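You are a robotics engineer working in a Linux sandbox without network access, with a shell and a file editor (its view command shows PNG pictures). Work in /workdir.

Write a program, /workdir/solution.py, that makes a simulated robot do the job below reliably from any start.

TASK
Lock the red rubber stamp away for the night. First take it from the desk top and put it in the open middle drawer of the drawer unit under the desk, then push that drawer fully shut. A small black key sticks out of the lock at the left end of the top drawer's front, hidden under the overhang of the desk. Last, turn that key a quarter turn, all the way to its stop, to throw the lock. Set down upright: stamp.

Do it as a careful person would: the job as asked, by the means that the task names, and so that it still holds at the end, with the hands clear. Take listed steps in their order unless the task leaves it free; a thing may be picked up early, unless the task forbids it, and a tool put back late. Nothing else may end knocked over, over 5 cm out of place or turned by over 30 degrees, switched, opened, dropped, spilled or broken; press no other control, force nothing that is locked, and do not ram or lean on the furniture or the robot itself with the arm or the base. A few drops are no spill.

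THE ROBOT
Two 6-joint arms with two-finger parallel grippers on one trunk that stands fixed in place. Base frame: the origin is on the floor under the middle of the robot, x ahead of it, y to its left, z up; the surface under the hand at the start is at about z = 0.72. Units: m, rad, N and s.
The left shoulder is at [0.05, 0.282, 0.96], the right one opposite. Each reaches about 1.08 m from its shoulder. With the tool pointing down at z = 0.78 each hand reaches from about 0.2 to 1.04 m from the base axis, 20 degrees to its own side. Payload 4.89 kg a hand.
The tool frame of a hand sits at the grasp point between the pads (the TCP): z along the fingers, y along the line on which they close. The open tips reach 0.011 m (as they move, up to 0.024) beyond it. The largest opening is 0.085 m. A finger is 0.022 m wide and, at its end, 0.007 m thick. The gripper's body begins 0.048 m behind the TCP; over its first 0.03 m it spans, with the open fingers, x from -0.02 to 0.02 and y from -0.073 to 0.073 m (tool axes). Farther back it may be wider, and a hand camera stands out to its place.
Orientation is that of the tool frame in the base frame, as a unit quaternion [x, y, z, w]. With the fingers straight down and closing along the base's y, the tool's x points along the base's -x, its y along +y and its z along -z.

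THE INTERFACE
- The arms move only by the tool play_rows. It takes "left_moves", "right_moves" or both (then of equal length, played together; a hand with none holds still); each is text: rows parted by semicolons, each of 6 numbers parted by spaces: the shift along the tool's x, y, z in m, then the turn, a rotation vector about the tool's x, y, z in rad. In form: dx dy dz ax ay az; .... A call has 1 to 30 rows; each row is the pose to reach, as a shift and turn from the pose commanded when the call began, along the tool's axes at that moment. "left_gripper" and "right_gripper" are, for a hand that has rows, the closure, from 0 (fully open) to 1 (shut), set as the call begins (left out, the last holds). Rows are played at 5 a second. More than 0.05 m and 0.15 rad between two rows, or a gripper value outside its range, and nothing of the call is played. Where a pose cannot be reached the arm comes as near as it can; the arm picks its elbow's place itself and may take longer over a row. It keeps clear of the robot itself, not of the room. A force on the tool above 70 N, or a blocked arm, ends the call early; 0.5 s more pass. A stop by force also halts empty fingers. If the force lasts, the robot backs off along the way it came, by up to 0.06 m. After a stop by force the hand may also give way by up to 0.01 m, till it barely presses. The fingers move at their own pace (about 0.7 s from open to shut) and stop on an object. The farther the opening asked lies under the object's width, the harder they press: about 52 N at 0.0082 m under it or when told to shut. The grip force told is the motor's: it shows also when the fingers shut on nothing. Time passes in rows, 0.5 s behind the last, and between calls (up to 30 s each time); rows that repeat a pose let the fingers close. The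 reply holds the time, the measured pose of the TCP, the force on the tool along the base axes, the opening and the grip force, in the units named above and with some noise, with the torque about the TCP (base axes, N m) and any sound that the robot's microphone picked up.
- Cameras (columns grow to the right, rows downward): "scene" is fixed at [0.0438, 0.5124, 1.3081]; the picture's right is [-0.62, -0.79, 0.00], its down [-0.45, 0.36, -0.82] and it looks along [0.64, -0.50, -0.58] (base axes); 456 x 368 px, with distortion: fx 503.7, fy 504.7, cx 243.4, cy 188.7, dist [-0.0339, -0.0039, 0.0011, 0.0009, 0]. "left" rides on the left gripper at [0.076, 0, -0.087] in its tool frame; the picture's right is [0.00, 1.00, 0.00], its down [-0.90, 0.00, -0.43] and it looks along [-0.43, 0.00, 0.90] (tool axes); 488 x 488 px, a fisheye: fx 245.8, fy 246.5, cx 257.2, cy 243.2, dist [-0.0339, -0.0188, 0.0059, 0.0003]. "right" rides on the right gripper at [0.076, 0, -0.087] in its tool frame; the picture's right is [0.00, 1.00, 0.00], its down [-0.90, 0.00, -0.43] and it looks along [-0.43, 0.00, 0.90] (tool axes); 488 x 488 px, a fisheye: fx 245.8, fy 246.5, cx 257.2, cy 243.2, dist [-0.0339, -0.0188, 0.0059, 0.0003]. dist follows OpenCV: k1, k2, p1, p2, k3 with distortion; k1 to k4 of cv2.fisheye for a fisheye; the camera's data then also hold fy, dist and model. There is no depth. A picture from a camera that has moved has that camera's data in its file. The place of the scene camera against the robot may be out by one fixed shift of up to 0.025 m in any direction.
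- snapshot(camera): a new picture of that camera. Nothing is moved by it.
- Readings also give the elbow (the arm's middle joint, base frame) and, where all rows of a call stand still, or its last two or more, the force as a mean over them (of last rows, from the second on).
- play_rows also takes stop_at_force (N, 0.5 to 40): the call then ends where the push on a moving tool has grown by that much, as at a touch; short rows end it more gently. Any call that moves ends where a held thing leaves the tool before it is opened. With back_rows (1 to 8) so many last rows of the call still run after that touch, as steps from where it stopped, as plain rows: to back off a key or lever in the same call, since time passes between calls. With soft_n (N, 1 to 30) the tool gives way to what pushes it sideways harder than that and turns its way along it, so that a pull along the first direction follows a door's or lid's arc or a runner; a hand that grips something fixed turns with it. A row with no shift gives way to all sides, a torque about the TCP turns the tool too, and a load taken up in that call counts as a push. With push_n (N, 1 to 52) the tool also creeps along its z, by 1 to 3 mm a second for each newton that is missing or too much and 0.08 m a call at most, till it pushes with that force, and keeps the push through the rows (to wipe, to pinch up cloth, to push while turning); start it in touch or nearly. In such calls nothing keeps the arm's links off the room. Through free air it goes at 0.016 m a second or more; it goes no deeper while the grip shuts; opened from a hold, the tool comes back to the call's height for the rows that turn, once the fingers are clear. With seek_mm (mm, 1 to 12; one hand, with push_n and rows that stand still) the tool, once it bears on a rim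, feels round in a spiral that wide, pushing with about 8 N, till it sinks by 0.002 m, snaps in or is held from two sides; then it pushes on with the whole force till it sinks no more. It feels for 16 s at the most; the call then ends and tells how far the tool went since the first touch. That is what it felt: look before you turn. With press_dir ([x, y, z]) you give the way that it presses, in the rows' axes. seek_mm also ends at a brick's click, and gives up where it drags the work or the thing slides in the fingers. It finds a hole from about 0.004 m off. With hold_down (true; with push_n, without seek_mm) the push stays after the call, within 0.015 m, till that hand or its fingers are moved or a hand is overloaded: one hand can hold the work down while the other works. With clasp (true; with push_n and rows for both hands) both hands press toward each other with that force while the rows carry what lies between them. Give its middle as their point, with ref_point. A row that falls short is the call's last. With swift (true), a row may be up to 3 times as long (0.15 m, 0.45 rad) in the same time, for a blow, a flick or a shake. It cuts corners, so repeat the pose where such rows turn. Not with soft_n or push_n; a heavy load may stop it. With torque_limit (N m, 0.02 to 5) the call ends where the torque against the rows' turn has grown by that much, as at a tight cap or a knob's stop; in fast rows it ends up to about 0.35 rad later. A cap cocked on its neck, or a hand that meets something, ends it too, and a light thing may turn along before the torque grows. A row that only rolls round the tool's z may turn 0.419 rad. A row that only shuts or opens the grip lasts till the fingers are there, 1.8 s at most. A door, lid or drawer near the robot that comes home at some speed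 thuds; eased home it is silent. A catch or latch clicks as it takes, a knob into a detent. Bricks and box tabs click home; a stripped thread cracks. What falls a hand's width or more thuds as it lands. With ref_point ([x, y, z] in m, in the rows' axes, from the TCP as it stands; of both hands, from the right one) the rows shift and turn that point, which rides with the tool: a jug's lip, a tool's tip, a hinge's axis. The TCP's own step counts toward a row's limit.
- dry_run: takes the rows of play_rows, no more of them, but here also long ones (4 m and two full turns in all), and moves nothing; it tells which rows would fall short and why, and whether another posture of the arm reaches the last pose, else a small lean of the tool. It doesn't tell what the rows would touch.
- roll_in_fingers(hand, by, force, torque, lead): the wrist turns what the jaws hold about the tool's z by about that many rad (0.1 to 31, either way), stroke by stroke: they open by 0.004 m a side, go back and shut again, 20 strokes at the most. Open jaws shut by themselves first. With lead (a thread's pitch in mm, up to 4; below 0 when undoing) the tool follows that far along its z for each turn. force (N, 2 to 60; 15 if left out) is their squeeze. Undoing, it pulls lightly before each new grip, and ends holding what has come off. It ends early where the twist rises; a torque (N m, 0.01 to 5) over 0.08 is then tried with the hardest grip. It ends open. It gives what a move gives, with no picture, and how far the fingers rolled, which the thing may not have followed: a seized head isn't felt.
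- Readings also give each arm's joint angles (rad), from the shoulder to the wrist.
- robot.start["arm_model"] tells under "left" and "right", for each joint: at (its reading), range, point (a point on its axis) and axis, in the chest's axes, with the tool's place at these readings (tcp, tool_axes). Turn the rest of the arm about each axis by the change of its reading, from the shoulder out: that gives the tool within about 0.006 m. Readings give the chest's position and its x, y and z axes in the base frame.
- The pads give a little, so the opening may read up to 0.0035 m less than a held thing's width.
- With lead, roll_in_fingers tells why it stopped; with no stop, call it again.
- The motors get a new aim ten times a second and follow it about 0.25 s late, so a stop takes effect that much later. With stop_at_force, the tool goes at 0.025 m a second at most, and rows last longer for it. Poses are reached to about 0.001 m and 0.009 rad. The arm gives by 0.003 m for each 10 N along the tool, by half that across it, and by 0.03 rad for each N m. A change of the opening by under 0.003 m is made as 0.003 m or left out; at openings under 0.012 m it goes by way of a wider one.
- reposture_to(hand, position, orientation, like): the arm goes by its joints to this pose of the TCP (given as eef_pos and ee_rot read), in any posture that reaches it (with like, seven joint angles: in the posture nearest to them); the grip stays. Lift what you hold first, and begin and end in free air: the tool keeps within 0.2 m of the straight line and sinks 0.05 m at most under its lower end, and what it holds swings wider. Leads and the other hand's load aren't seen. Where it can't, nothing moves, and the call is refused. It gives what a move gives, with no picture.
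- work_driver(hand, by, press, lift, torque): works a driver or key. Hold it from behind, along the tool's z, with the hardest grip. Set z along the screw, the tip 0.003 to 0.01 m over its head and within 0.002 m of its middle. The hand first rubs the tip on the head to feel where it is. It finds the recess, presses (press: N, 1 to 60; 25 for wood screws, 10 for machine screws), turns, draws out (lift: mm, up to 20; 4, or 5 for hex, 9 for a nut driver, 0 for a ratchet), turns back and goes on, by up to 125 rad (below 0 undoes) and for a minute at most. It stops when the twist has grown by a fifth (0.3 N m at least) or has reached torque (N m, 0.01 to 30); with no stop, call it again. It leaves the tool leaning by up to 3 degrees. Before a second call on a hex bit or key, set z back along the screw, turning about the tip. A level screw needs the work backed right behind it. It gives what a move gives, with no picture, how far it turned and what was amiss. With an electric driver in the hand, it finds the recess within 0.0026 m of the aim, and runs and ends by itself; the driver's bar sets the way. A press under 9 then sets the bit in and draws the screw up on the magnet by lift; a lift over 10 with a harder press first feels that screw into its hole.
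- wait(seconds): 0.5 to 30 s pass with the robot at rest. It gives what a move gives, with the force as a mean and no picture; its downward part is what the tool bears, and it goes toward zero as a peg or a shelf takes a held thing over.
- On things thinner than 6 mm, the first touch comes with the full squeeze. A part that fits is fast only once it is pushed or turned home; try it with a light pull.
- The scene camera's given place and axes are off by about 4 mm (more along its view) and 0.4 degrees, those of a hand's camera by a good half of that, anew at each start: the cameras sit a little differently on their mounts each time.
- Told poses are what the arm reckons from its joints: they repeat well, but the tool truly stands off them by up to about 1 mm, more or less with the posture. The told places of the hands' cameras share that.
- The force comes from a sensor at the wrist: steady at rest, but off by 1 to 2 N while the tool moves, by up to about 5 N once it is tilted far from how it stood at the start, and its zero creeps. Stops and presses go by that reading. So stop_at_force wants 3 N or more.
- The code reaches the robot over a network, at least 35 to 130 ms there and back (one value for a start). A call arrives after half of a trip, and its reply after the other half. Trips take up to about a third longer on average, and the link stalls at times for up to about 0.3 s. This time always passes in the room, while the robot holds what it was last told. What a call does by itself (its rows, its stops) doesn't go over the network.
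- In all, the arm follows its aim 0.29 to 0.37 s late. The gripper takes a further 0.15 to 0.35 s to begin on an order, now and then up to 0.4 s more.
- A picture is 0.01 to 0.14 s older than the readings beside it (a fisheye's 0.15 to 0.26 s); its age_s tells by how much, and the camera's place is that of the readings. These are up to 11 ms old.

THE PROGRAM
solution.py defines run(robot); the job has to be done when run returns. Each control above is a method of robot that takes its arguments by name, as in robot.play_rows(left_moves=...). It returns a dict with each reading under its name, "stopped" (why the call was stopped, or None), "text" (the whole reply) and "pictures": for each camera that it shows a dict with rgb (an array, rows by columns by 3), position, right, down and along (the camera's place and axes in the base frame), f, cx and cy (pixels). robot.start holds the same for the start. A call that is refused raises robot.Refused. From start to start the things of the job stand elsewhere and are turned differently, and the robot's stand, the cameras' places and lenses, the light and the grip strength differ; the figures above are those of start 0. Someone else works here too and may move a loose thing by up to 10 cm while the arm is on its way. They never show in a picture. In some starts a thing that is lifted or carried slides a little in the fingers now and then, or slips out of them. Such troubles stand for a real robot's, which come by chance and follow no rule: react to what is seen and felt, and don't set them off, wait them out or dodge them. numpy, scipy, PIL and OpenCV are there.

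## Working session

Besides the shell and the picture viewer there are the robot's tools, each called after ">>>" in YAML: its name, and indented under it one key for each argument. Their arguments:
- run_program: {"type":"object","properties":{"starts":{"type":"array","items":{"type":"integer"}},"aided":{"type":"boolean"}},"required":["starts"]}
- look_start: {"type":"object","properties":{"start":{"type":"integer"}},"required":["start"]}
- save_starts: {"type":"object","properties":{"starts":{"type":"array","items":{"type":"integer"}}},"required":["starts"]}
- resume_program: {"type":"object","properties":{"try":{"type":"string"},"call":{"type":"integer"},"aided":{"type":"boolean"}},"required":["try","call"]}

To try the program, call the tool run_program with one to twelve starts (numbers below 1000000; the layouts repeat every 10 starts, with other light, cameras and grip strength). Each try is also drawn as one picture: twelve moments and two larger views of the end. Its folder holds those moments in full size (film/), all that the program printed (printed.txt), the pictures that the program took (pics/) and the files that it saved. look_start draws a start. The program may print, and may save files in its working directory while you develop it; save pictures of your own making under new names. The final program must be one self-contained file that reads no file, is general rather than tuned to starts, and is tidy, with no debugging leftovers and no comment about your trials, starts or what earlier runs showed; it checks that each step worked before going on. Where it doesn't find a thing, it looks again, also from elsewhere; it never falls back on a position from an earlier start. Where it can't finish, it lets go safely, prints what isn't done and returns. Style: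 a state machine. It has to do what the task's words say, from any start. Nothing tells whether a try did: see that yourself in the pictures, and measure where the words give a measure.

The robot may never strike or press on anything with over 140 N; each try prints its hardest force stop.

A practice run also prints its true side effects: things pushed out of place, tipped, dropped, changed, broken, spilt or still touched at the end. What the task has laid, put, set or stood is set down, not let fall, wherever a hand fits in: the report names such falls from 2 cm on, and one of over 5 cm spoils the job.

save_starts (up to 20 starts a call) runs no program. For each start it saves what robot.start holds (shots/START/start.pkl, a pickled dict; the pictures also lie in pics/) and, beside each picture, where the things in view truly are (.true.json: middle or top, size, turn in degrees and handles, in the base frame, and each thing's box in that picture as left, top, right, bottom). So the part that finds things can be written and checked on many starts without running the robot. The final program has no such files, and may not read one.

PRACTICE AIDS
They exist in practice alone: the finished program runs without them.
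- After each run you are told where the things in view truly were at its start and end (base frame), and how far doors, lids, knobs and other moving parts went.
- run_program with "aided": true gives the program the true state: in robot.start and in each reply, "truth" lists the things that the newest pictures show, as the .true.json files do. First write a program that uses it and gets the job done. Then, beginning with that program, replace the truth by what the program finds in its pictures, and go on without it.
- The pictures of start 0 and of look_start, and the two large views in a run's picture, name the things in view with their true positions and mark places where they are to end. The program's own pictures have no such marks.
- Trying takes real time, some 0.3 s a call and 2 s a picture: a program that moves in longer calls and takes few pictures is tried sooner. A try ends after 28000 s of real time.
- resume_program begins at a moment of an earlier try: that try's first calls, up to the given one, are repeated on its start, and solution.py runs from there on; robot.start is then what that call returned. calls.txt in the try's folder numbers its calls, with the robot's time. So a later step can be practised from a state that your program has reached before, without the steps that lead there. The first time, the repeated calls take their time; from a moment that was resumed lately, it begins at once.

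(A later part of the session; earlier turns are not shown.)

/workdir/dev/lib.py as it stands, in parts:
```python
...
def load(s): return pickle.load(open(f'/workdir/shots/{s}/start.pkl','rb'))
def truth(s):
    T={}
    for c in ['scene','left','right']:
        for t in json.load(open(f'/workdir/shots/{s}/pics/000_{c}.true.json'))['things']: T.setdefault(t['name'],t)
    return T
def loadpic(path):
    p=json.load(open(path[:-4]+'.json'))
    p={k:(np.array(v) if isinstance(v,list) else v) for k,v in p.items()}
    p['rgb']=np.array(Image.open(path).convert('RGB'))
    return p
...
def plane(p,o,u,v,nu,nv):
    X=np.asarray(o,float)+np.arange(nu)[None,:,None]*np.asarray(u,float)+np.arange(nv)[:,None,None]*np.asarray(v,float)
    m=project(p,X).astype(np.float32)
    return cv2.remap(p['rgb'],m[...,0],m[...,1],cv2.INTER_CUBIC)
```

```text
truly, at the start (base frame, m): paid stamp middle [0.756, 0.123, 0.753], turned 79.0 degrees; inside of the pedestal middle drawer top [0.678, -0.1, 0.367], turned -90.0 degrees; pedestal middle drawer middle [0.658, -0.1, 0.397], slid to 0.34 (shut 0.0, open 0.36); pedestal key middle [0.788, 0.063, 0.517], turned to 0.0 degrees (shut 0.0, open 90.0); card game box middle [1.032, 0.232, 0.733], turned -81.0 degrees; memo sheet middle [1.025, 0.224, 0.72], its own corners [[0.963, 0.293, 0.72], [0.978, 0.143, 0.72], [1.088, 0.155, 0.721], [1.072, 0.304, 0.72]], 100% lying open; frilled cloth trim middle [1.026, 0.437, 0.732]; desk telephone speaker key middle [1.052, 0.409, 0.757], slid to -0.0 (shut 0.0, open 0.002); desk telephone hash key middle [1.048, 0.436, 0.755], slid to -0.0 (shut 0.0, open 0.002)
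truly, at the end (base frame, m): paid stamp middle [0.558, -0.02, 0.401], turned 79.0 degrees; inside of the pedestal middle drawer top [0.678, -0.1, 0.367], turned -90.0 degrees; pedestal middle drawer middle [0.658, -0.1, 0.397], slid to 0.3395 (shut 0.0, open 0.36); pedestal key middle [0.788, 0.063, 0.517], turned to 0.0 degrees (shut 0.0, open 90.0); tape roll middle [0.578, -0.12, 0.376], turned -90.0 degrees; well done stamp middle [0.688, 0.0, 0.401], turned -90.0 degrees; tape roll middle [0.668, -0.205, 0.376], turned -90.0 degrees; tape roll middle [0.758, -0.12, 0.376], turned -90.0 degrees; desk fan vanes middle [0.236, -0.704, 0.825], turned to 0.0 degrees (shut 0.0, open 180.0)
truly, parts that move: pedestal middle drawer slides from 0 (shut) to 360 (open) mm: 340 at the start, 339.5 to 340 on the way, 339.5 at the end; pedestal key turns from 0 (shut) to 90 (open) degrees: 0 at the start, 0 to 0 on the way, 0 at the end; desk telephone speaker key slides from 0 (shut) to 2 (open) mm: -0 at the start, -0 to -0 on the way, -0 at the end; desk telephone hash key slides from 0 (shut) to 2 (open) mm: -0 at the start, -0 to -0 on the way, -0 at the end; desk telephone nine key slides from 0 (shut) to 2 (open) mm: -0 at the start, -0 to -0 on the way, -0 at the end; desk fan vanes turns from 0 (shut) to 180 (open) degrees: 0 at the start, 0 to 0 on the way, 0 at the end
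r 1.6 [0.652 0.31  0.927] w 0.0853 Fz -0.3 ([0.756, 0.123, 0.753], 79.0, 0)  
sv 4.2 [ 0.46 -0.03  0.92] w 0.0853 Fz -0.3 ([0.756, 0.123, 0.753], 79.0, 0)  
sv2 5.8 [ 0.548 -0.04   0.799] w 0.0853 Fz -0.3 ([0.756, 0.123, 0.753], 79.0, 0)  
ov 8.5 [0.756 0.124 0.871] w 0.0853 Fz 0.3 ([0.756, 0.123, 0.753], 79.0, 0)  
ov2 9.6 [0.756 0.123 0.821] w 0.0853 Fz -0.2 ([0.756, 0.123, 0.753], 79.0, 0)  
dn 10.8 [0.755 0.123 0.776] w 0.0853 Fz 0.0 ([0.756, 0.123, 0.753], 79.0, 0)  
cl 13.3 [0.756 0.122 0.776] w 0.0273 Fz 0.4 ([0.756, 0.122, 0.754], 79.0, 0)  
up 14.5 [0.756 0.124 0.796] w 0.0273 Fz -1.6 ([0.755, 0.123, 0.774], 79.0, 0)  
carry 17.0 [ 0.558 -0.021  0.797] w 0.0273 Fz -0.7 ([0.558, -0.021, 0.774], 79.0, 0)  
lower 20.0 [ 0.559 -0.02   0.46 ] w 0.0273 Fz -0.5 ([0.559, -0.02, 0.438], 79.0, 0)  
touch 22.5 [ 0.558 -0.02   0.423] w 0.0273 Fz 1.0 ([0.558, -0.02, 0.401], 79.0, 0)  stopped in row 10 (left hand): the force on the tool changed by as muc
op 24.4 [ 0.558 -0.02   0.423] w 0.0516 Fz 0.6 ([0.558, -0.02, 0.401], 79.0, 0)  
away 26.0 [ 0.558 -0.019  0.572] w 0.0516 Fz -0.3 ([0.558, -0.02, 0.401], 79.0, 0)

start 5: the program ran to its end; ended at 26 s after 17 calls; force stops 0; side effects: none; picture: runs/006_start5/film.png
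truly, at the start (base frame, m): paid stamp middle [0.638, 0.173, 0.753], turned 57.0 degrees; inside of the pedestal middle drawer top [0.628, -0.15, 0.367], turned -90.0 degrees; pedestal middle drawer middle [0.608, -0.15, 0.397], slid to 0.34 (shut 0.0, open 0.36); pedestal key middle [0.738, 0.013, 0.517], turned to 0.0 degrees (shut 0.0, open 90.0); printer head cleaning key middle [0.939, -0.442, 0.936], slid to -0.0 (shut 0.0, open 0.002); card game box middle [0.982, 0.182, 0.733], turned -81.0 degrees; memo sheet middle [0.975, 0.174, 0.72], its own corners [[0.912, 0.243, 0.72], [0.928, 0.094, 0.72], [1.038, 0.105, 0.721], [1.022, 0.254, 0.72]], 100% lying open; frilled cloth trim middle [0.976, 0.387, 0.732]; desk telephone speaker key middle [1.002, 0.359, 0.757], slid to -0.0 (shut 0.0, open 0.002); desk telephone hash key middle [0.998, 0.386, 0.755], slid to -0.0 (shut 0.0, open 0.002); printer paper cassette middle [1.016, -0.282, 0.786], slid to 0.0 (shut 0.0, open 0.3); desk telephone zero key middle [0.998, 0.406, 0.755], slid to -0.0 (shut 0.0, open 0.002); black tank cap middle [0.999, 0.032, 0.853], turned -90.0 degrees; desk telephone nine key middle [1.015, 0.386, 0.762], slid to -0.0 (shut 0.0, open 0.002); desk telephone star key middle [0.998, 0.426, 0.755], slid to -0.0 (shut 0.0, open 0.002); desk telephone eight key middle [1.015, 0.406, 0.762], slid to -0.0 (shut 0.0, open 0.002)
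truly, at the end (base frame, m): paid stamp middle [0.507, -0.071, 0.401], turned 59.0 degrees; inside of the pedestal middle drawer top [0.628, -0.15, 0.367], turned -90.0 degrees; pedestal middle drawer middle [0.608, -0.15, 0.397], slid to 0.3399 (shut 0.0, open 0.36); pedestal key middle [0.738, 0.013, 0.517], turned to 0.0 degrees (shut 0.0, open 90.0); tape roll middle [0.528, -0.17, 0.376], turned -90.0 degrees; well done stamp middle [0.638, -0.05, 0.401], turned -90.0 degrees; tape roll middle [0.618, -0.255, 0.376], turned -90.0 degrees; tape roll middle [0.708, -0.17, 0.376], turned -90.0 degrees; printer head cleaning key middle [0.939, -0.442, 0.936], slid to -0.0 (shut 0.0, open 0.002)
truly, parts that move: pedestal middle drawer slides from 0 (shut) to 360 (open) mm: 340 at the start, 339.9 to 340 on the way, 339.9 at the end; pedestal key turns from 0 (shut) to 90 (open) degrees: 0 at the start, 0 to 0 on the way, 0 at the end; printer head cleaning key slides from 0 (shut) to 2 (open) mm: -0 at the start, -0 to -0 on the way, -0 at the end; desk telephone speaker key slides from 0 (shut) to 2 (open) mm: -0 at the start, -0 to -0 on the way, -0 at the end; desk telephone hash key slides from 0 (shut) to 2 (open) mm: -0 at the start, -0 to -0 on the way, -0 at the end; printer paper cassette slides from 0 (shut) to 300 (open) mm: 0 at the start, 0 to 0 on the way, 0 at the end; desk telephone zero key slides from 0 (shut) to 2 (open) mm: -0 at the start, -0 to -0 on the way, -0 at the end; desk telephone nine key slides from 0 (shut) to 2 (open) mm: -0 at the start, -0 to -0 on the way, -0 at the end
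r 1.5 [0.654 0.26  0.955] w 0.0852 Fz -0.2 ([0.638, 0.173, 0.753], 57.0, 0)  
sv 3.8 [ 0.46 -0.03  0.92] w 0.0852 Fz 0.6 ([0.638, 0.173, 0.753], 57.0, 0)  
sv2 5.3 [ 0.497 -0.09   0.8  ] w 0.0852 Fz 1.1 ([0.638, 0.173, 0.753], 57.0, 0)  
ov 8.3 [0.639 0.173 0.87 ] w 0.0852 Fz 0.2 ([0.638, 0.173, 0.753], 57.0, 0)  
ov2 9.4 [0.638 0.174 0.82 ] w 0.0852 Fz 0.7 ([0.638, 0.173, 0.753], 57.0, 0)  
dn 10.7 [0.638 0.172 0.777] w 0.0852 Fz 0.1 ([0.638, 0.173, 0.753], 57.0, 0)  
cl 13.2 [0.638 0.172 0.778] w 0.0276 Fz 1.1 ([0.638, 0.172, 0.754], 57.0, 0)  
up 14.5 [0.638 0.172 0.797] w 0.0276 Fz -0.5 ([0.638, 0.172, 0.773], 57.0, 0)  
carry 17.1 [ 0.508 -0.07   0.797] w 0.0276 Fz -0.3 ([0.508, -0.07, 0.773], 57.0, 0)  
lower 20.2 [ 0.508 -0.07   0.46 ] w 0.0272 Fz -0.5 ([0.507, -0.071, 0.438], 58.0, 5)  
touch 22.8 [ 0.508 -0.07   0.425] w 0.0272 Fz 0.8 ([0.507, -0.071, 0.403], 58.0, 5)  stopped in row 10 (left hand): the force on the tool changed by as muc
op 24.6 [ 0.508 -0.07   0.425] w 0.0512 Fz 0.0 ([0.507, -0.071, 0.401], 59.0, 0)  
away 26.3 [ 0.508 -0.069  0.575] w 0.0512 Fz 0.2 ([0.507, -0.071, 0.401], 59.0, 0)

start 6: the program ran to its end; ended at 25 s after 17 calls; force stops 0; side effects: none; picture: runs/006_start6/film.png
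truly, at the start (base frame, m): paid stamp middle [0.629, -0.01, 0.753], turned -163.0 degrees; inside of the pedestal middle drawer top [0.578, -0.1, 0.367], turned -90.0 degrees; pedestal middle drawer middle [0.558, -0.1, 0.397], slid to 0.34 (shut 0.0, open 0.36); pedestal key middle [0.688, 0.063, 0.517], turned to 0.0 degrees (shut 0.0, open 90.0); printer head cleaning key middle [0.889, -0.392, 0.936], slid to -0.0 (shut 0.0, open 0.002); inkjet printer power key middle [0.893, -0.262, 0.949], slid to -0.0 (shut 0.0, open 0.002); inkjet printer copy key middle [0.898, -0.392, 0.966], slid to -0.0 (shut 0.0, open 0.002); card game box middle [0.932, 0.232, 0.733], turned -81.0 degrees; memo sheet middle [0.925, 0.224, 0.72], its own corners [[0.863, 0.293, 0.72], [0.878, 0.143, 0.72], [0.988, 0.155, 0.721], [0.972, 0.304, 0.72]], 100% lying open; black ink tank middle [0.949, 0.082, 0.809], turned -90.0 degrees; desk telephone speaker key middle [0.952, 0.409, 0.757], slid to -0.0 (shut 0.0, open 0.002); yellow ink tank middle [0.993, 0.082, 0.809], turned -90.0 degrees; frilled cloth trim middle [0.926, 0.437, 0.732]; desk telephone hash key middle [0.948, 0.436, 0.755], slid to -0.0 (shut 0.0, open 0.002); printer paper cassette middle [0.966, -0.232, 0.786], slid to 0.0 (shut 0.0, open 0.3); desk telephone nine key middle [0.965, 0.436, 0.762], slid to -0.0 (shut 0.0, open 0.002)
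truly, at the end (base frame, m): paid stamp middle [0.459, -0.02, 0.401], turned -163.0 degrees; inside of the pedestal middle drawer top [0.578, -0.1, 0.367], turned -90.0 degrees; pedestal middle drawer middle [0.558, -0.1, 0.397], slid to 0.3397 (shut 0.0, open 0.36); pedestal key middle [0.688, 0.063, 0.517], turned to 0.0 degrees (shut 0.0, open 90.0); tape roll middle [0.478, -0.12, 0.376], turned -90.0 degrees; well done stamp middle [0.588, 0.0, 0.401], turned -90.0 degrees; tape roll middle [0.568, -0.205, 0.376], turned -90.0 degrees; tape roll middle [0.658, -0.12, 0.376], turned -90.0 degrees
truly, parts that move: pedestal middle drawer slides from 0 (shut) to 360 (open) mm: 340 at the start, 339.7 to 340 on the way, 339.7 at the end; pedestal key turns from 0 (shut) to 90 (open) degrees: 0 at the start, 0 to 0 on the way, 0 at the end; printer head cleaning key slides from 0 (shut) to 2 (open) mm: -0 at the start, -0 to -0 on the way, -0 at the end; inkjet printer power key slides from 0 (shut) to 2 (open) mm: -0 at the start, -0 to -0 on the way, -0 at the end; inkjet printer copy key slides from 0 (shut) to 2 (open) mm: -0 at the start, -0 to -0 on the way, -0 at the end; desk telephone speaker key slides from 0 (shut) to 2 (open) mm: -0 at the start, -0 to -0 on the way, -0 at the end; desk telephone hash key slides from 0 (shut) to 2 (open) mm: -0 at the start, -0 to -0 on the way, -0 at the end; printer paper cassette slides from 0 (shut) to 300 (open) mm: 0 at the start, 0 to 0 on the way, 0 at the end
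r 1.5 [0.646 0.234 0.936] w 0.0853 Fz -0.2 ([0.629, -0.01, 0.753], -163.0, 0)  
sv 3.8 [ 0.46  -0.029  0.92 ] w 0.0853 Fz -0.6 ([0.629, -0.01, 0.753], -163.0, 0)  
sv2 5.1 [ 0.447 -0.04   0.8  ] w 0.0853 Fz -0.2 ([0.629, -0.01, 0.753], -163.0, 0)  
ov 7.3 [ 0.63 -0.01  0.87] w 0.0853 Fz -0.6 ([0.629, -0.01, 0.753], -163.0, 0)  
ov2 8.4 [ 0.629 -0.01   0.82 ] w 0.0853 Fz 0.3 ([0.629, -0.01, 0.753], -163.0, 0)  
dn 9.7 [ 0.629 -0.01   0.778] w 0.0853 Fz -0.7 ([0.629, -0.01, 0.753], -163.0, 0)  
cl 12.2 [ 0.629 -0.01   0.778] w 0.0276 Fz 0.1 ([0.629, -0.011, 0.754], -163.0, 0)  
up 13.5 [ 0.629 -0.01   0.798] w 0.0276 Fz -1.1 ([0.629, -0.01, 0.774], -163.0, 0)  
carry 15.4 [ 0.458 -0.02   0.797] w 0.0276 Fz -0.8 ([0.458, -0.02, 0.773], -163.0, 0)  
lower 18.5 [ 0.458 -0.02   0.459] w 0.0276 Fz -0.6 ([0.458, -0.02, 0.435], -163.0, 0)  
touch 20.9 [ 0.458 -0.02   0.425] w 0.0276 Fz 0.9 ([0.459, -0.02, 0.401], -163.0, 0)  stopped in row 9 (left hand): the force on the tool changed by as much
op 22.8 [ 0.458 -0.02   0.425] w 0.0508 Fz 0.3 ([0.459, -0.02, 0.401], -163.0, 0)  
away 24.5 [ 0.458 -0.02   0.575] w 0.0508 Fz -0.5 ([0.459, -0.02, 0.401], -163.0, 0)

start 7: the program ran to its end; ended at 26 s after 17 calls; force stops 0; side effects: none; picture: runs/006_start7/film.png
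truly, at the start (base frame, m): paid stamp middle [0.754, -0.02, 0.753], turned -16.0 degrees; inside of the pedestal middle drawer top [0.678, -0.15, 0.367], turned -90.0 degrees; pedestal middle drawer middle [0.658, -0.15, 0.397], slid to 0.34 (shut 0.0, open 0.36); pedestal key middle [0.788, 0.013, 0.517], turned to 0.0 degrees (shut 0.0, open 90.0); frilled cloth trim middle [1.026, 0.387, 0.732]; desk telephone hash key middle [1.048, 0.386, 0.755], slid to -0.0 (shut 0.0, open 0.002); desk telephone zero key middle [1.048, 0.406, 0.755], slid to -0.0 (shut 0.0, open 0.002); card game box middle [1.032, 0.182, 0.733], turned -81.0 degrees; desk telephone star key middle [1.048, 0.426, 0.755], slid to -0.0 (shut 0.0, open 0.002); computer mouse middle [0.935, 0.567, 0.739], turned -28.0 degrees; desk telephone nine key middle [1.065, 0.386, 0.762], slid to -0.0 (shut 0.0, open 0.002); memo sheet middle [1.025, 0.174, 0.72], its own corners [[0.963, 0.243, 0.72], [0.978, 0.093, 0.72], [1.088, 0.105, 0.721], [1.072, 0.254, 0.72]], 100% lying open; desk telephone eight key middle [1.065, 0.406, 0.762], slid to -0.0 (shut 0.0, open 0.002); desk telephone seven key middle [1.066, 0.426, 0.762], slid to -0.0 (shut 0.0, open 0.002); desk telephone six key middle [1.083, 0.386, 0.769], slid to -0.0 (shut 0.0, open 0.002); desk telephone five key middle [1.083, 0.406, 0.769], slid to -0.0 (shut 0.0, open 0.002)
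truly, at the end (base frame, m): paid stamp middle [0.558, -0.07, 0.401], turned -16.0 degrees; inside of the pedestal middle drawer top [0.678, -0.15, 0.367], turned -90.0 degrees; pedestal middle drawer middle [0.658, -0.15, 0.397], slid to 0.34 (shut 0.0, open 0.36); pedestal key middle [0.788, 0.013, 0.517], turned to 0.0 degrees (shut 0.0, open 90.0); tape roll middle [0.578, -0.17, 0.376], turned -90.0 degrees; well done stamp middle [0.688, -0.05, 0.401], turned -90.0 degrees; tape roll middle [0.668, -0.255, 0.376], turned -90.0 degrees; tape roll middle [0.758, -0.17, 0.376], turned -90.0 degrees
truly, parts that move: pedestal middle drawer slides from 0 (shut) to 360 (open) mm: 340 at the start, 340 to 340 on the way, 340 at the end; pedestal key turns from 0 (shut) to 90 (open) degrees: 0 at the start, 0 to 0 on the way, 0 at the end; desk telephone hash key slides from 0 (shut) to 2 (open) mm: -0 at the start, -0 to -0 on the way, -0 at the end; desk telephone zero key slides from 0 (shut) to 2 (open) mm: -0 at the start, -0 to -0 on the way, -0 at the end; desk telephone star key slides from 0 (shut) to 2 (open) mm: -0 at the start, -0 to -0 on the way, -0 at the end; desk telephone nine key slides from 0 (shut) to 2 (open) mm: -0 at the start, -0 to -0 on the way, -0 at the end; desk telephone eight key slides from 0 (shut) to 2 (open) mm: -0 at the start, -0 to -0 on the way, -0 at the end; desk telephone seven key slides from 0 (shut) to 2 (open) mm: -0 at the start, -0 to -0 on the way, -0 at the end
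r 1.7 [0.706 0.3   0.974] w 0.0853 Fz 0.2 ([0.754, -0.02, 0.753], -16.0, 0)  
sv 4.3 [ 0.459 -0.03   0.92 ] w 0.0853 Fz -0.2 ([0.754, -0.02, 0.753], -16.0, 0)  
sv2 5.9 [ 0.548 -0.09   0.801] w 0.0853 Fz 0.5 ([0.754, -0.02, 0.753], -16.0, 0)  
ov 8.2 [ 0.754 -0.02   0.87 ] w 0.0853 Fz 0.0 ([0.754, -0.02, 0.753], -16.0, 0)  
ov2 9.3 [ 0.754 -0.02   0.82 ] w 0.0853 Fz 0.4 ([0.754, -0.02, 0.753], -16.0, 0)  
dn 10.5 [ 0.755 -0.02   0.777] w 0.0853 Fz 0.4 ([0.754, -0.02, 0.753], -16.0, 0)  
cl 13.0 [ 0.755 -0.021  0.777] w 0.0276 Fz 0.6 ([0.754, -0.02, 0.754], -16.0, 0)  
up 14.2 [ 0.754 -0.02   0.797] w 0.0276 Fz -0.4 ([0.754, -0.02, 0.773], -16.0, 0)  
carry 16.3 [ 0.558 -0.07   0.797] w 0.0276 Fz -0.5 ([0.557, -0.07, 0.773], -16.0, 0)  
lower 19.3 [ 0.558 -0.07   0.46 ] w 0.0276 Fz -0.1 ([0.557, -0.07, 0.436], -16.0, 0)  
touch 21.8 [ 0.558 -0.07   0.424] w 0.0276 Fz 1.0 ([0.558, -0.07, 0.401], -16.0, 0)  stopped in row 10 (left hand): the force on the tool changed by as muc
op 23.6 [ 0.558 -0.07   0.424] w 0.0508 Fz 0.7 ([0.558, -0.07, 0.401], -16.0, 0)  
away 25.5 [ 0.558 -0.07   0.574] w 0.0508 Fz 0.0 ([0.558, -0.07, 0.401], -16.0, 0)

start 8: the program ran to its end; ended at 27 s after 17 calls; force stops 0; side effects: none; picture: runs/006_start8/film.png
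truly, at the start (base frame, m): paid stamp middle [0.63, -0.139, 0.753], turned 41.0 degrees; inside of the pedestal middle drawer top [0.578, -0.2, 0.367], turned -90.0 degrees; pedestal middle drawer middle [0.558, -0.2, 0.397], slid to 0.34 (shut 0.0, open 0.36); pedestal key middle [0.688, -0.037, 0.517], turned to 0.0 degrees (shut 0.0, open 90.0); inkjet printer power key middle [0.893, -0.362, 0.949], slid to -0.0 (shut 0.0, open 0.002); printer head cleaning key middle [0.889, -0.492, 0.936], slid to -0.0 (shut 0.0, open 0.002); inkjet printer copy key middle [0.898, -0.492, 0.966], slid to -0.0 (shut 0.0, open 0.002); black tank cap middle [0.949, -0.018, 0.853], turned -90.0 degrees; black ink tank middle [0.949, -0.018, 0.809], turned -90.0 degrees; card game box middle [0.932, 0.132, 0.733], turned -81.0 degrees; memo sheet middle [0.925, 0.124, 0.72], its own corners [[0.862, 0.193, 0.72], [0.878, 0.044, 0.72], [0.988, 0.055, 0.721], [0.972, 0.204, 0.72]], 100% lying open; yellow tank cap middle [0.993, -0.018, 0.853], turned -90.0 degrees
truly, at the end (base frame, m): paid stamp middle [0.457, -0.119, 0.401], turned 43.0 degrees; inside of the pedestal middle drawer top [0.578, -0.2, 0.367], turned -90.0 degrees; pedestal middle drawer middle [0.558, -0.2, 0.397], slid to 0.34 (shut 0.0, open 0.36); pedestal key middle [0.688, -0.037, 0.517], turned to 0.0 degrees (shut 0.0, open 90.0); tape roll middle [0.478, -0.22, 0.376], turned -90.0 degrees; well done stamp middle [0.588, -0.1, 0.401], turned -90.0 degrees; tape roll middle [0.568, -0.305, 0.376], turned -90.0 degrees; tape roll middle [0.658, -0.22, 0.376], turned -90.0 degrees; inkjet printer power key middle [0.893, -0.362, 0.949], slid to -0.0 (shut 0.0, open 0.002); printer head cleaning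 key middle [0.889, -0.492, 0.936], slid to -0.0 (shut 0.0, open 0.002); inkjet printer copy key middle [0.898, -0.492, 0.966], slid to -0.0 (shut 0.0, open 0.002)
truly, parts that move: pedestal middle drawer slides from 0 (shut) to 360 (open) mm: 340 at the start, 340 to 340 on the way, 340 at the end; pedestal key turns from 0 (shut) to 90 (open) degrees: 0 at the start, 0 to 0 on the way, 0 at the end; inkjet printer power key slides from 0 (shut) to 2 (open) mm: -0 at the start, -0 to -0 on the way, -0 at the end; printer head cleaning key slides from 0 (shut) to 2 (open) mm: -0 at the start, -0 to -0 on the way, -0 at the end; inkjet printer copy key slides from 0 (shut) to 2 (open) mm: -0 at the start, -0 to -0 on the way, -0 at the end; printer paper cassette slides from 0 (shut) to 300 (open) mm: 0 at the start, 0 to 0 on the way, 0 at the end; pedestal top drawer slides from 0 (shut) to 360 (open) mm: 0 at the start, 0 to 0 on the way, 0 at the end
r 1.4 [0.591 0.121 0.99 ] w 0.0852 Fz 0.2 ([0.63, -0.139, 0.753], 41.0, 0)  
sv 3.2 [ 0.46 -0.03  0.92] w 0.0852 Fz 0.3 ([0.63, -0.139, 0.753], 41.0, 0)  
sv2 5.0 [ 0.448 -0.14   0.801] w 0.0852 Fz 0.9 ([0.63, -0.139, 0.753], 41.0, 0)  
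ov 7.3 [ 0.63  -0.139  0.869] w 0.0852 Fz -0.2 ([0.63, -0.139, 0.753], 41.0, 0)  
ov2 8.7 [ 0.63  -0.139  0.82 ] w 0.0852 Fz 0.3 ([0.686, -0.151, 0.753], 41.0, 0)  
dn 10.5 [ 0.686 -0.151  0.777] w 0.0852 Fz 0.6 ([0.686, -0.151, 0.753], 41.0, 0)  
cl 12.9 [ 0.686 -0.151  0.777] w 0.0276 Fz 0.7 ([0.686, -0.151, 0.754], 41.0, 0)  
up 14.3 [ 0.686 -0.151  0.796] w 0.0276 Fz -0.7 ([0.686, -0.151, 0.773], 41.0, 0)  
carry 16.9 [ 0.458 -0.12   0.797] w 0.0272 Fz -0.4 ([0.458, -0.119, 0.775], 41.0, 4)  
lower 20.1 [ 0.457 -0.12   0.459] w 0.0268 Fz 0.2 ([0.458, -0.118, 0.438], 41.0, 8)  
touch 22.6 [ 0.459 -0.12   0.425] w 0.0268 Fz 1.0 ([0.459, -0.118, 0.404], 41.0, 8)  stopped in row 9 (left hand): the force on the tool changed by as much
op 24.6 [ 0.459 -0.12   0.425] w 0.0512 Fz 0.6 ([0.457, -0.119, 0.401], 43.0, 0)  
away 26.5 [ 0.458 -0.12   0.575] w 0.0512 Fz -0.2 ([0.457, -0.119, 0.401], 43.0, 0)

start 9: the program ran to its end; ended at 25 s after 17 calls; force stops 0; side effects: none; picture: runs/006_start9/film.png
truly, at the start (base frame, m): paid stamp middle [0.617, 0.118, 0.753], turned 67.0 degrees; inside of the pedestal middle drawer top [0.628, -0.1, 0.367], turned -90.0 degrees; pedestal middle drawer middle [0.608, -0.1, 0.397], slid to 0.34 (shut 0.0, open 0.36); pedestal key middle [0.738, 0.063, 0.517], turned to 0.0 degrees (shut 0.0, open 90.0); printer paper cassette middle [1.016, -0.232, 0.786], slid to 0.0 (shut 0.0, open 0.3); frilled cloth trim middle [0.976, 0.437, 0.732]; card game box middle [0.982, 0.232, 0.733], turned -81.0 degrees; desk telephone speaker key middle [1.002, 0.409, 0.757], slid to -0.0 (shut 0.0, open 0.002); memo sheet middle [0.975, 0.224, 0.72], its own corners [[0.913, 0.293, 0.72], [0.928, 0.143, 0.72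], [1.038, 0.155, 0.721], [1.022, 0.304, 0.72]], 100% lying open; desk telephone hash key middle [0.998, 0.436, 0.755], slid to -0.0 (shut 0.0, open 0.002); desk telephone zero key middle [0.998, 0.456, 0.755], slid to -0.0 (shut 0.0, open 0.002); desk telephone star key middle [0.998, 0.476, 0.755], slid to -0.0 (shut 0.0, open 0.002); desk telephone nine key middle [1.015, 0.436, 0.762], slid to -0.0 (shut 0.0, open 0.002); computer mouse middle [0.885, 0.617, 0.739], turned -28.0 degrees; desk telephone eight key middle [1.016, 0.456, 0.762], slid to -0.0 (shut 0.0, open 0.002); desk telephone seven key middle [1.016, 0.476, 0.762], slid to -0.0 (shut 0.0, open 0.002)
truly, at the end (base frame, m): paid stamp middle [0.508, -0.02, 0.401], turned 67.0 degrees; inside of the pedestal middle drawer top [0.628, -0.1, 0.367], turned -90.0 degrees; pedestal middle drawer middle [0.608, -0.1, 0.397], slid to 0.3398 (shut 0.0, open 0.36); pedestal key middle [0.738, 0.063, 0.517], turned to 0.0 degrees (shut 0.0, open 90.0); tape roll middle [0.528, -0.12, 0.376], turned -90.0 degrees; well done stamp middle [0.638, 0.0, 0.401], turned -90.0 degrees; tape roll middle [0.618, -0.205, 0.376], turned -90.0 degrees; tape roll middle [0.708, -0.12, 0.376], turned -90.0 degrees; printer head cleaning key middle [0.939, -0.392, 0.936], slid to -0.0 (shut 0.0, open 0.002)
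truly, parts that move: pedestal middle drawer slides from 0 (shut) to 360 (open) mm: 340 at the start, 339.8 to 340 on the way, 339.8 at the end; pedestal key turns from 0 (shut) to 90 (open) degrees: 0 at the start, 0 to 0 on the way, 0 at the end; printer paper cassette slides from 0 (shut) to 300 (open) mm: 0 at the start, 0 to 0 on the way, 0 at the end; desk telephone speaker key slides from 0 (shut) to 2 (open) mm: -0 at the start, -0 to -0 on the way, -0 at the end; desk telephone hash key slides from 0 (shut) to 2 (open) mm: -0 at the start, -0 to -0 on the way, -0 at the end; desk telephone zero key slides from 0 (shut) to 2 (open) mm: -0 at the start, -0 to -0 on the way, -0 at the end; desk telephone star key slides from 0 (shut) to 2 (open) mm: -0 at the start, -0 to -0 on the way, -0 at the end; desk telephone nine key slides from 0 (shut) to 2 (open) mm: -0 at the start, -0 to -0 on the way, -0 at the end
r 1.9 [0.657 0.333 0.916] w 0.0853 Fz -0.2 ([0.617, 0.118, 0.753], 67.0, 0)  
sv 4.5 [ 0.459 -0.03   0.92 ] w 0.0853 Fz 0.0 ([0.617, 0.118, 0.753], 67.0, 0)  
sv2 5.8 [ 0.499 -0.04   0.799] w 0.0853 Fz 0.4 ([0.617, 0.118, 0.753], 67.0, 0)  
ov 8.1 [0.616 0.118 0.87 ] w 0.0853 Fz 0.0 ([0.617, 0.118, 0.753], 67.0, 0)  
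ov2 9.3 [0.618 0.119 0.82 ] w 0.0853 Fz 0.5 ([0.617, 0.118, 0.753], 67.0, 0)  
dn 10.5 [0.617 0.118 0.777] w 0.0853 Fz 0.4 ([0.617, 0.118, 0.753], 67.0, 0)  
cl 12.8 [0.617 0.117 0.777] w 0.0276 Fz 0.3 ([0.617, 0.117, 0.754], 67.0, 0)  
up 14.0 [0.616 0.117 0.798] w 0.0276 Fz -1.1 ([0.617, 0.117, 0.774], 67.0, 0)  
carry 15.9 [ 0.509 -0.02   0.796] w 0.0276 Fz -0.2 ([0.509, -0.02, 0.773], 67.0, 0)  
lower 18.9 [ 0.508 -0.02   0.46 ] w 0.0276 Fz -0.1 ([0.508, -0.02, 0.436], 67.0, 0)  
touch 21.3 [ 0.508 -0.02   0.424] w 0.0276 Fz 0.2 ([0.509, -0.02, 0.401], 67.0, 0)  stopped in row 9 (left hand): the force on the tool changed by as much
op 23.2 [ 0.508 -0.02   0.424] w 0.0515 Fz 0.0 ([0.508, -0.02, 0.401], 67.0, 0)  
away 24.8 [ 0.507 -0.019  0.574] w 0.0515 Fz -0.6 ([0.508, -0.02, 0.401], 67.0, 0)

start 10: the program ran to its end; ended at 27 s after 17 calls; force stops 0; side effects: none; picture: runs/006_start10/film.png
truly, at the start (base frame, m): paid stamp middle [0.796, 0.066, 0.753], turned -45.0 degrees; inside of the pedestal middle drawer top [0.678, -0.1, 0.367], turned -90.0 degrees; pedestal middle drawer middle [0.658, -0.1, 0.397], slid to 0.34 (shut 0.0, open 0.36); pedestal key middle [0.788, 0.063, 0.517], turned to 0.0 degrees (shut 0.0, open 90.0); inkjet printer power key middle [0.993, -0.262, 0.949], slid to -0.0 (shut 0.0, open 0.002); printer head cleaning key middle [0.989, -0.392, 0.936], slid to -0.0 (shut 0.0, open 0.002); inkjet printer copy key middle [0.998, -0.392, 0.966], slid to -0.0 (shut 0.0, open 0.002)
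truly, at the end (base frame, m): paid stamp middle [0.558, -0.02, 0.401], turned -45.0 degrees; inside of the pedestal middle drawer top [0.678, -0.1, 0.367], turned -90.0 degrees; pedestal middle drawer middle [0.658, -0.1, 0.397], slid to 0.3396 (shut 0.0, open 0.36); pedestal key middle [0.788, 0.063, 0.517], turned to 0.0 degrees (shut 0.0, open 90.0); tape roll middle [0.578, -0.12, 0.376], turned -90.0 degrees; well done stamp middle [0.688, 0.0, 0.401], turned -90.0 degrees; tape roll middle [0.668, -0.205, 0.376], turned -90.0 degrees; tape roll middle [0.758, -0.12, 0.376], turned -90.0 degrees; desk fan vanes middle [0.236, -0.704, 0.825], turned to 0.0 degrees (shut 0.0, open 180.0)
truly, parts that move: pedestal middle drawer slides from 0 (shut) to 360 (open) mm: 340 at the start, 339.6 to 340 on the way, 339.6 at the end; pedestal key turns from 0 (shut) to 90 (open) degrees: 0 at the start, 0 to 0 on the way, 0 at the end; inkjet printer power key slides from 0 (shut) to 2 (open) mm: -0 at the start, -0 to -0 on the way, -0 at the end; printer head cleaning key slides from 0 (shut) to 2 (open) mm: -0 at the start, -0 to -0 on the way, -0 at the end; inkjet printer copy key slides from 0 (shut) to 2 (open) mm: -0 at the start, -0 to -0 on the way, -0 at the end; desk fan vanes turns from 0 (shut) to 180 (open) degrees: 0 at the start, 0 to 0 on the way, 0 at the end; printer paper cassette slides from 0 (shut) to 300 (open) mm: 0 at the start, 0 to 0 on the way, 0 at the end; desk telephone speaker key slides from 0 (shut) to 2 (open) mm: -0 at the start, -0 to -0 on the way, -0 at the end
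r 1.7 [0.568 0.184 0.93 ] w 0.0852 Fz 0.4 ([0.796, 0.066, 0.753], -45.0, 0)  
sv 3.6 [ 0.46 -0.03  0.92] w 0.0852 Fz 0.0 ([0.796, 0.066, 0.753], -45.0, 0)  
sv2 5.3 [ 0.548 -0.04   0.799] w 0.0852 Fz 0.0 ([0.796, 0.066, 0.753], -45.0, 0)  
ov 8.1 [0.796 0.066 0.871] w 0.0852 Fz 0.3 ([0.796, 0.066, 0.753], -45.0, 0)  
ov2 9.3 [0.796 0.066 0.82 ] w 0.0852 Fz 0.3 ([0.796, 0.066, 0.753], -45.0, 0)  
dn 10.7 [0.796 0.065 0.777] w 0.0852 Fz 0.3 ([0.796, 0.066, 0.753], -45.0, 0)  
cl 13.2 [0.796 0.065 0.777] w 0.0272 Fz 0.7 ([0.796, 0.066, 0.754], -45.0, 0)  
up 14.5 [0.797 0.066 0.796] w 0.0272 Fz -0.2 ([0.797, 0.066, 0.773], -45.0, 0)  
carry 17.1 [ 0.557 -0.02   0.797] w 0.0272 Fz -0.1 ([0.557, -0.02, 0.774], -45.0, 0)  
lower 20.2 [ 0.559 -0.021  0.46 ] w 0.0272 Fz 0.0 ([0.559, -0.021, 0.437], -45.0, 0)  
touch 22.9 [ 0.558 -0.02   0.424] w 0.0272 Fz 1.1 ([0.558, -0.02, 0.401], -45.0, 0)  stopped in row 10 (left hand): the force on the tool changed by as muc
op 25.0 [ 0.558 -0.02   0.424] w 0.0516 Fz 0.1 ([0.558, -0.02, 0.401], -45.0, 0)  
away 26.7 [ 0.558 -0.02   0.574] w 0.0516 Fz 0.3 ([0.558, -0.02, 0.401], -45.0, 0)

start 11: the program ran to its end; ended at 30 s after 17 calls; force stops 0; side effects: none; picture: runs/006_start11/film.png
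truly, at the start (base frame, m): paid stamp middle [0.876, 0.275, 0.753], turned -73.0 degrees; inside of the pedestal middle drawer top [0.678, -0.1, 0.367], turned -90.0 degrees; pedestal middle drawer middle [0.658, -0.1, 0.397], slid to 0.34 (shut 0.0, open 0.36); pedestal key middle [0.788, 0.063, 0.517], turned to 0.0 degrees (shut 0.0, open 90.0); inkjet printer power key middle [0.993, -0.262, 0.949], slid to -0.0 (shut 0.0, open 0.002); printer head cleaning key middle [0.989, -0.392, 0.936], slid to -0.0 (shut 0.0, open 0.002); inkjet printer copy key middle [0.998, -0.392, 0.966], slid to -0.0 (shut 0.0, open 0.002)
truly, at the end (base frame, m): paid stamp middle [0.558, -0.02, 0.401], turned -73.0 degrees; inside of the pedestal middle drawer top [0.678, -0.1, 0.367], turned -90.0 degrees; pedestal middle drawer middle [0.658, -0.1, 0.397], slid to 0.3399 (shut 0.0, open 0.36); pedestal key middle [0.788, 0.063, 0.517], turned to 0.0 degrees (shut 0.0, open 90.0); tape roll middle [0.578, -0.12, 0.376], turned -90.0 degrees; well done stamp middle [0.688, 0.0, 0.401], turned -90.0 degrees; tape roll middle [0.668, -0.205, 0.376], turned -90.0 degrees; tape roll middle [0.758, -0.12, 0.376], turned -90.0 degrees; desk fan vanes middle [0.236, -0.704, 0.825], turned to 0.0 degrees (shut 0.0, open 180.0)
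truly, parts that move: pedestal middle drawer slides from 0 (shut) to 360 (open) mm: 340 at the start, 339.9 to 340 on the way, 339.9 at the end; pedestal key turns from 0 (shut) to 90 (open) degrees: 0 at the start, 0 to 0 on the way, 0 at the end; inkjet printer power key slides from 0 (shut) to 2 (open) mm: -0 at the start, -0 to -0 on the way, -0 at the end; printer head cleaning key slides from 0 (shut) to 2 (open) mm: -0 at the start, -0 to -0 on the way, -0 at the end; inkjet printer copy key slides from 0 (shut) to 2 (open) mm: -0 at the start, -0 to -0 on the way, -0 at the end; desk telephone speaker key slides from 0 (shut) to 2 (open) mm: -0 at the start, -0 to -0 on the way, -0 at the end; desk telephone nine key slides from 0 (shut) to 2 (open) mm: -0 at the start, -0 to -0 on the way, -0 at the end; desk telephone six key slides from 0 (shut) to 2 (open) mm: -0 at the start, -0 to -0 on the way, -0 at the end
r 1.9 [0.602 0.363 0.99 ] w 0.0852 Fz 0.0 ([0.876, 0.275, 0.753], -73.0, 0)  
sv 4.7 [ 0.46  -0.031  0.92 ] w 0.0852 Fz 0.2 ([0.876, 0.275, 0.753], -73.0, 0)  
sv2 6.3 [ 0.548 -0.04   0.799] w 0.0852 Fz 0.3 ([0.876, 0.275, 0.753], -73.0, 0)  
ov 10.3 [0.875 0.276 0.871] w 0.0852 Fz -0.3 ([0.876, 0.275, 0.753], -73.0, 0)  
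ov2 11.6 [0.876 0.275 0.82 ] w 0.0852 Fz 0.0 ([0.876, 0.275, 0.753], -73.0, 0)  
dn 12.9 [0.876 0.275 0.777] w 0.0852 Fz 0.5 ([0.876, 0.275, 0.753], -73.0, 0)  
cl 15.2 [0.876 0.275 0.777] w 0.0276 Fz 0.9 ([0.876, 0.275, 0.754], -73.0, 0)  
up 16.6 [0.876 0.275 0.797] w 0.0276 Fz -1.0 ([0.876, 0.275, 0.774], -73.0, 0)  
carry 20.3 [ 0.559 -0.02   0.797] w 0.0276 Fz -0.2 ([0.559, -0.02, 0.773], -73.0, 0)  
lower 23.5 [ 0.558 -0.02   0.46 ] w 0.0276 Fz 0.2 ([0.558, -0.021, 0.436], -73.0, 0)  
touch 26.0 [ 0.558 -0.02   0.424] w 0.0276 Fz 1.1 ([0.558, -0.02, 0.401], -73.0, 0)  stopped in row 10 (left hand): the force on the tool changed by as muc
op 28.2 [ 0.558 -0.02   0.425] w 0.0512 Fz 0.6 ([0.558, -0.02, 0.401], -73.0, 0)  
away 30.1 [ 0.557 -0.02   0.574] w 0.0512 Fz -0.1 ([0.558, -0.02, 0.401], -73.0, 0)

start 12: the program ran to its end; ended at 29 s after 17 calls; force stops 0; side effects: none; picture: runs/006_start12/film.png
truly, at the start (base frame, m): paid stamp middle [0.723, 0.263, 0.753], turned -68.0 degrees; inside of the pedestal middle drawer top [0.678, -0.15, 0.367], turned -90.0 degrees; pedestal middle drawer middle [0.658, -0.15, 0.397], slid to 0.34 (shut 0.0, open 0.36); pedestal key middle [0.788, 0.013, 0.517], turned to 0.0 degrees (shut 0.0, open 90.0); printer head cleaning key middle [0.989, -0.442, 0.936], slid to -0.0 (shut 0.0, open 0.002); card game box middle [1.032, 0.182, 0.733], turned -81.0 degrees; memo sheet middle [1.025, 0.174, 0.72], its own corners [[0.963, 0.243, 0.72], [0.978, 0.093, 0.72], [1.088, 0.105, 0.721], [1.072, 0.254, 0.72]], 100% lying open; inkjet printer copy key middle [0.998, -0.442, 0.966], slid to -0.0 (shut 0.0, open 0.002); black tank cap middle [1.049, 0.032, 0.853], turned -90.0 degrees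; frilled cloth trim middle [1.026, 0.387, 0.732]; desk telephone speaker key middle [1.052, 0.359, 0.757], slid to -0.0 (shut 0.0, open 0.002); desk telephone hash key middle [1.048, 0.386, 0.755], slid to -0.0 (shut 0.0, open 0.002); black ink tank middle [1.049, 0.032, 0.809], turned -90.0 degrees
truly, at the end (base frame, m): paid stamp middle [0.558, -0.07, 0.401], turned -68.0 degrees; inside of the pedestal middle drawer top [0.678, -0.15, 0.367], turned -90.0 degrees; pedestal middle drawer middle [0.658, -0.15, 0.397], slid to 0.3396 (shut 0.0, open 0.36); pedestal key middle [0.788, 0.013, 0.517], turned to 0.0 degrees (shut 0.0, open 90.0); tape roll middle [0.578, -0.17, 0.376], turned -90.0 degrees; well done stamp middle [0.688, -0.05, 0.401], turned -90.0 degrees; tape roll middle [0.668, -0.255, 0.376], turned -90.0 degrees; tape roll middle [0.758, -0.17, 0.376], turned -90.0 degrees
truly, parts that move: pedestal middle drawer slides from 0 (shut) to 360 (open) mm: 340 at the start, 339.6 to 340 on the way, 339.6 at the end; pedestal key turns from 0 (shut) to 90 (open) degrees: 0 at the start, 0 to 0 on the way, 0 at the end; printer head cleaning key slides from 0 (shut) to 2 (open) mm: -0 at the start, -0 to -0 on the way, -0 at the end; inkjet printer copy key slides from 0 (shut) to 2 (open) mm: -0 at the start, -0 to -0 on the way, -0 at the end; desk telephone speaker key slides from 0 (shut) to 2 (open) mm: -0 at the start, -0 to -0 on the way, -0 at the end; desk telephone hash key slides from 0 (shut) to 2 (open) mm: -0 at the start, -0 to -0 on the way, -0 at the end; desk telephone zero key slides from 0 (shut) to 2 (open) mm: -0 at the start, -0 to -0 on the way, -0 at the end; desk telephone nine key slides from 0 (shut) to 2 (open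) mm: -0 at the start, -0 to -0 on the way, -0 at the end
r 1.7 [0.666 0.229 0.931] w 0.0852 Fz 0.2 ([0.723, 0.263, 0.753], -68.0, 0)  
sv 4.1 [ 0.461 -0.03   0.92 ] w 0.0852 Fz 0.1 ([0.723, 0.263, 0.753], -68.0, 0)  
sv2 5.8 [ 0.547 -0.09   0.8  ] w 0.0852 Fz 0.7 ([0.723, 0.263, 0.753], -68.0, 0)  
ov 9.4 [0.722 0.264 0.871] w 0.0852 Fz 0.3 ([0.723, 0.263, 0.753], -68.0, 0)  
ov2 10.7 [0.724 0.263 0.82 ] w 0.0852 Fz 0.7 ([0.723, 0.263, 0.753], -68.0, 0)  
dn 12.0 [0.723 0.263 0.777] w 0.0852 Fz 0.5 ([0.723, 0.263, 0.753], -68.0, 0)  
cl 14.4 [0.723 0.263 0.777] w 0.0275 Fz 1.0 ([0.723, 0.263, 0.754], -68.0, 0)  
up 15.7 [0.722 0.263 0.797] w 0.0275 Fz 0.0 ([0.723, 0.263, 0.774], -68.0, 0)  
carry 19.1 [ 0.559 -0.07   0.797] w 0.0275 Fz 0.3 ([0.559, -0.071, 0.774], -68.0, 0)  
lower 22.2 [ 0.558 -0.07   0.46 ] w 0.0275 Fz -0.1 ([0.558, -0.07, 0.437], -68.0, 0)  
touch 24.8 [ 0.558 -0.07   0.424] w 0.0275 Fz 1.1 ([0.558, -0.07, 0.401], -68.0, 0)  stopped in row 10 (left hand): the force on the tool changed by as muc
op 26.8 [ 0.558 -0.07   0.424] w 0.0512 Fz 0.1 ([0.558, -0.07, 0.401], -68.0, 0)  
away 28.5 [ 0.558 -0.07   0.574] w 0.0512 Fz 0.3 ([0.558, -0.07, 0.401], -68.0, 0)
```

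```bash
cd /workdir/dev; cat > a.py <<'E'
from lib import *
from gr import g
out=[]
for s,c in [(1,'scene'),(6,'scene'),(7,'scene'),(6,'left'),(7,'left'),(8,'right'),(7,'right'),(6,'right')]:
    p=load(s)['pictures'][c]; t=truth(s)['paid stamp']; ce=np.array(t['centre']); v=ce-p['position']; v[2]=0; v/=np.linalg.norm(v); u=np.array([v[1],-v[0],0]); d=.0002
    im=plane(p,ce-u*.045+[0,0,.052],u*d,[0,0,-d],450,550).copy()
    for z in np.arange(.72,.80,.01): k=int((ce[2]+.052-z)/d); cv2.line(im,(200,k),(250,k),(0,255,255))
    out.append(im)
d='../runs/004_start0/pics/'
o2=[cv2.resize(loadpic(d+n+'_left.png')['rgb'][170:353,183:333],(450,550),interpolation=cv2.INTER_CUBIC) for n in ('010','012','014','031')]
Image.fromarray(np.vstack([np.hstack(out[:4]),np.hstack(out[4:]),np.hstack(o2)])).resize((1440,1320)).save('../z.png')
E
python3 a.py
```

```text
(no output)
```

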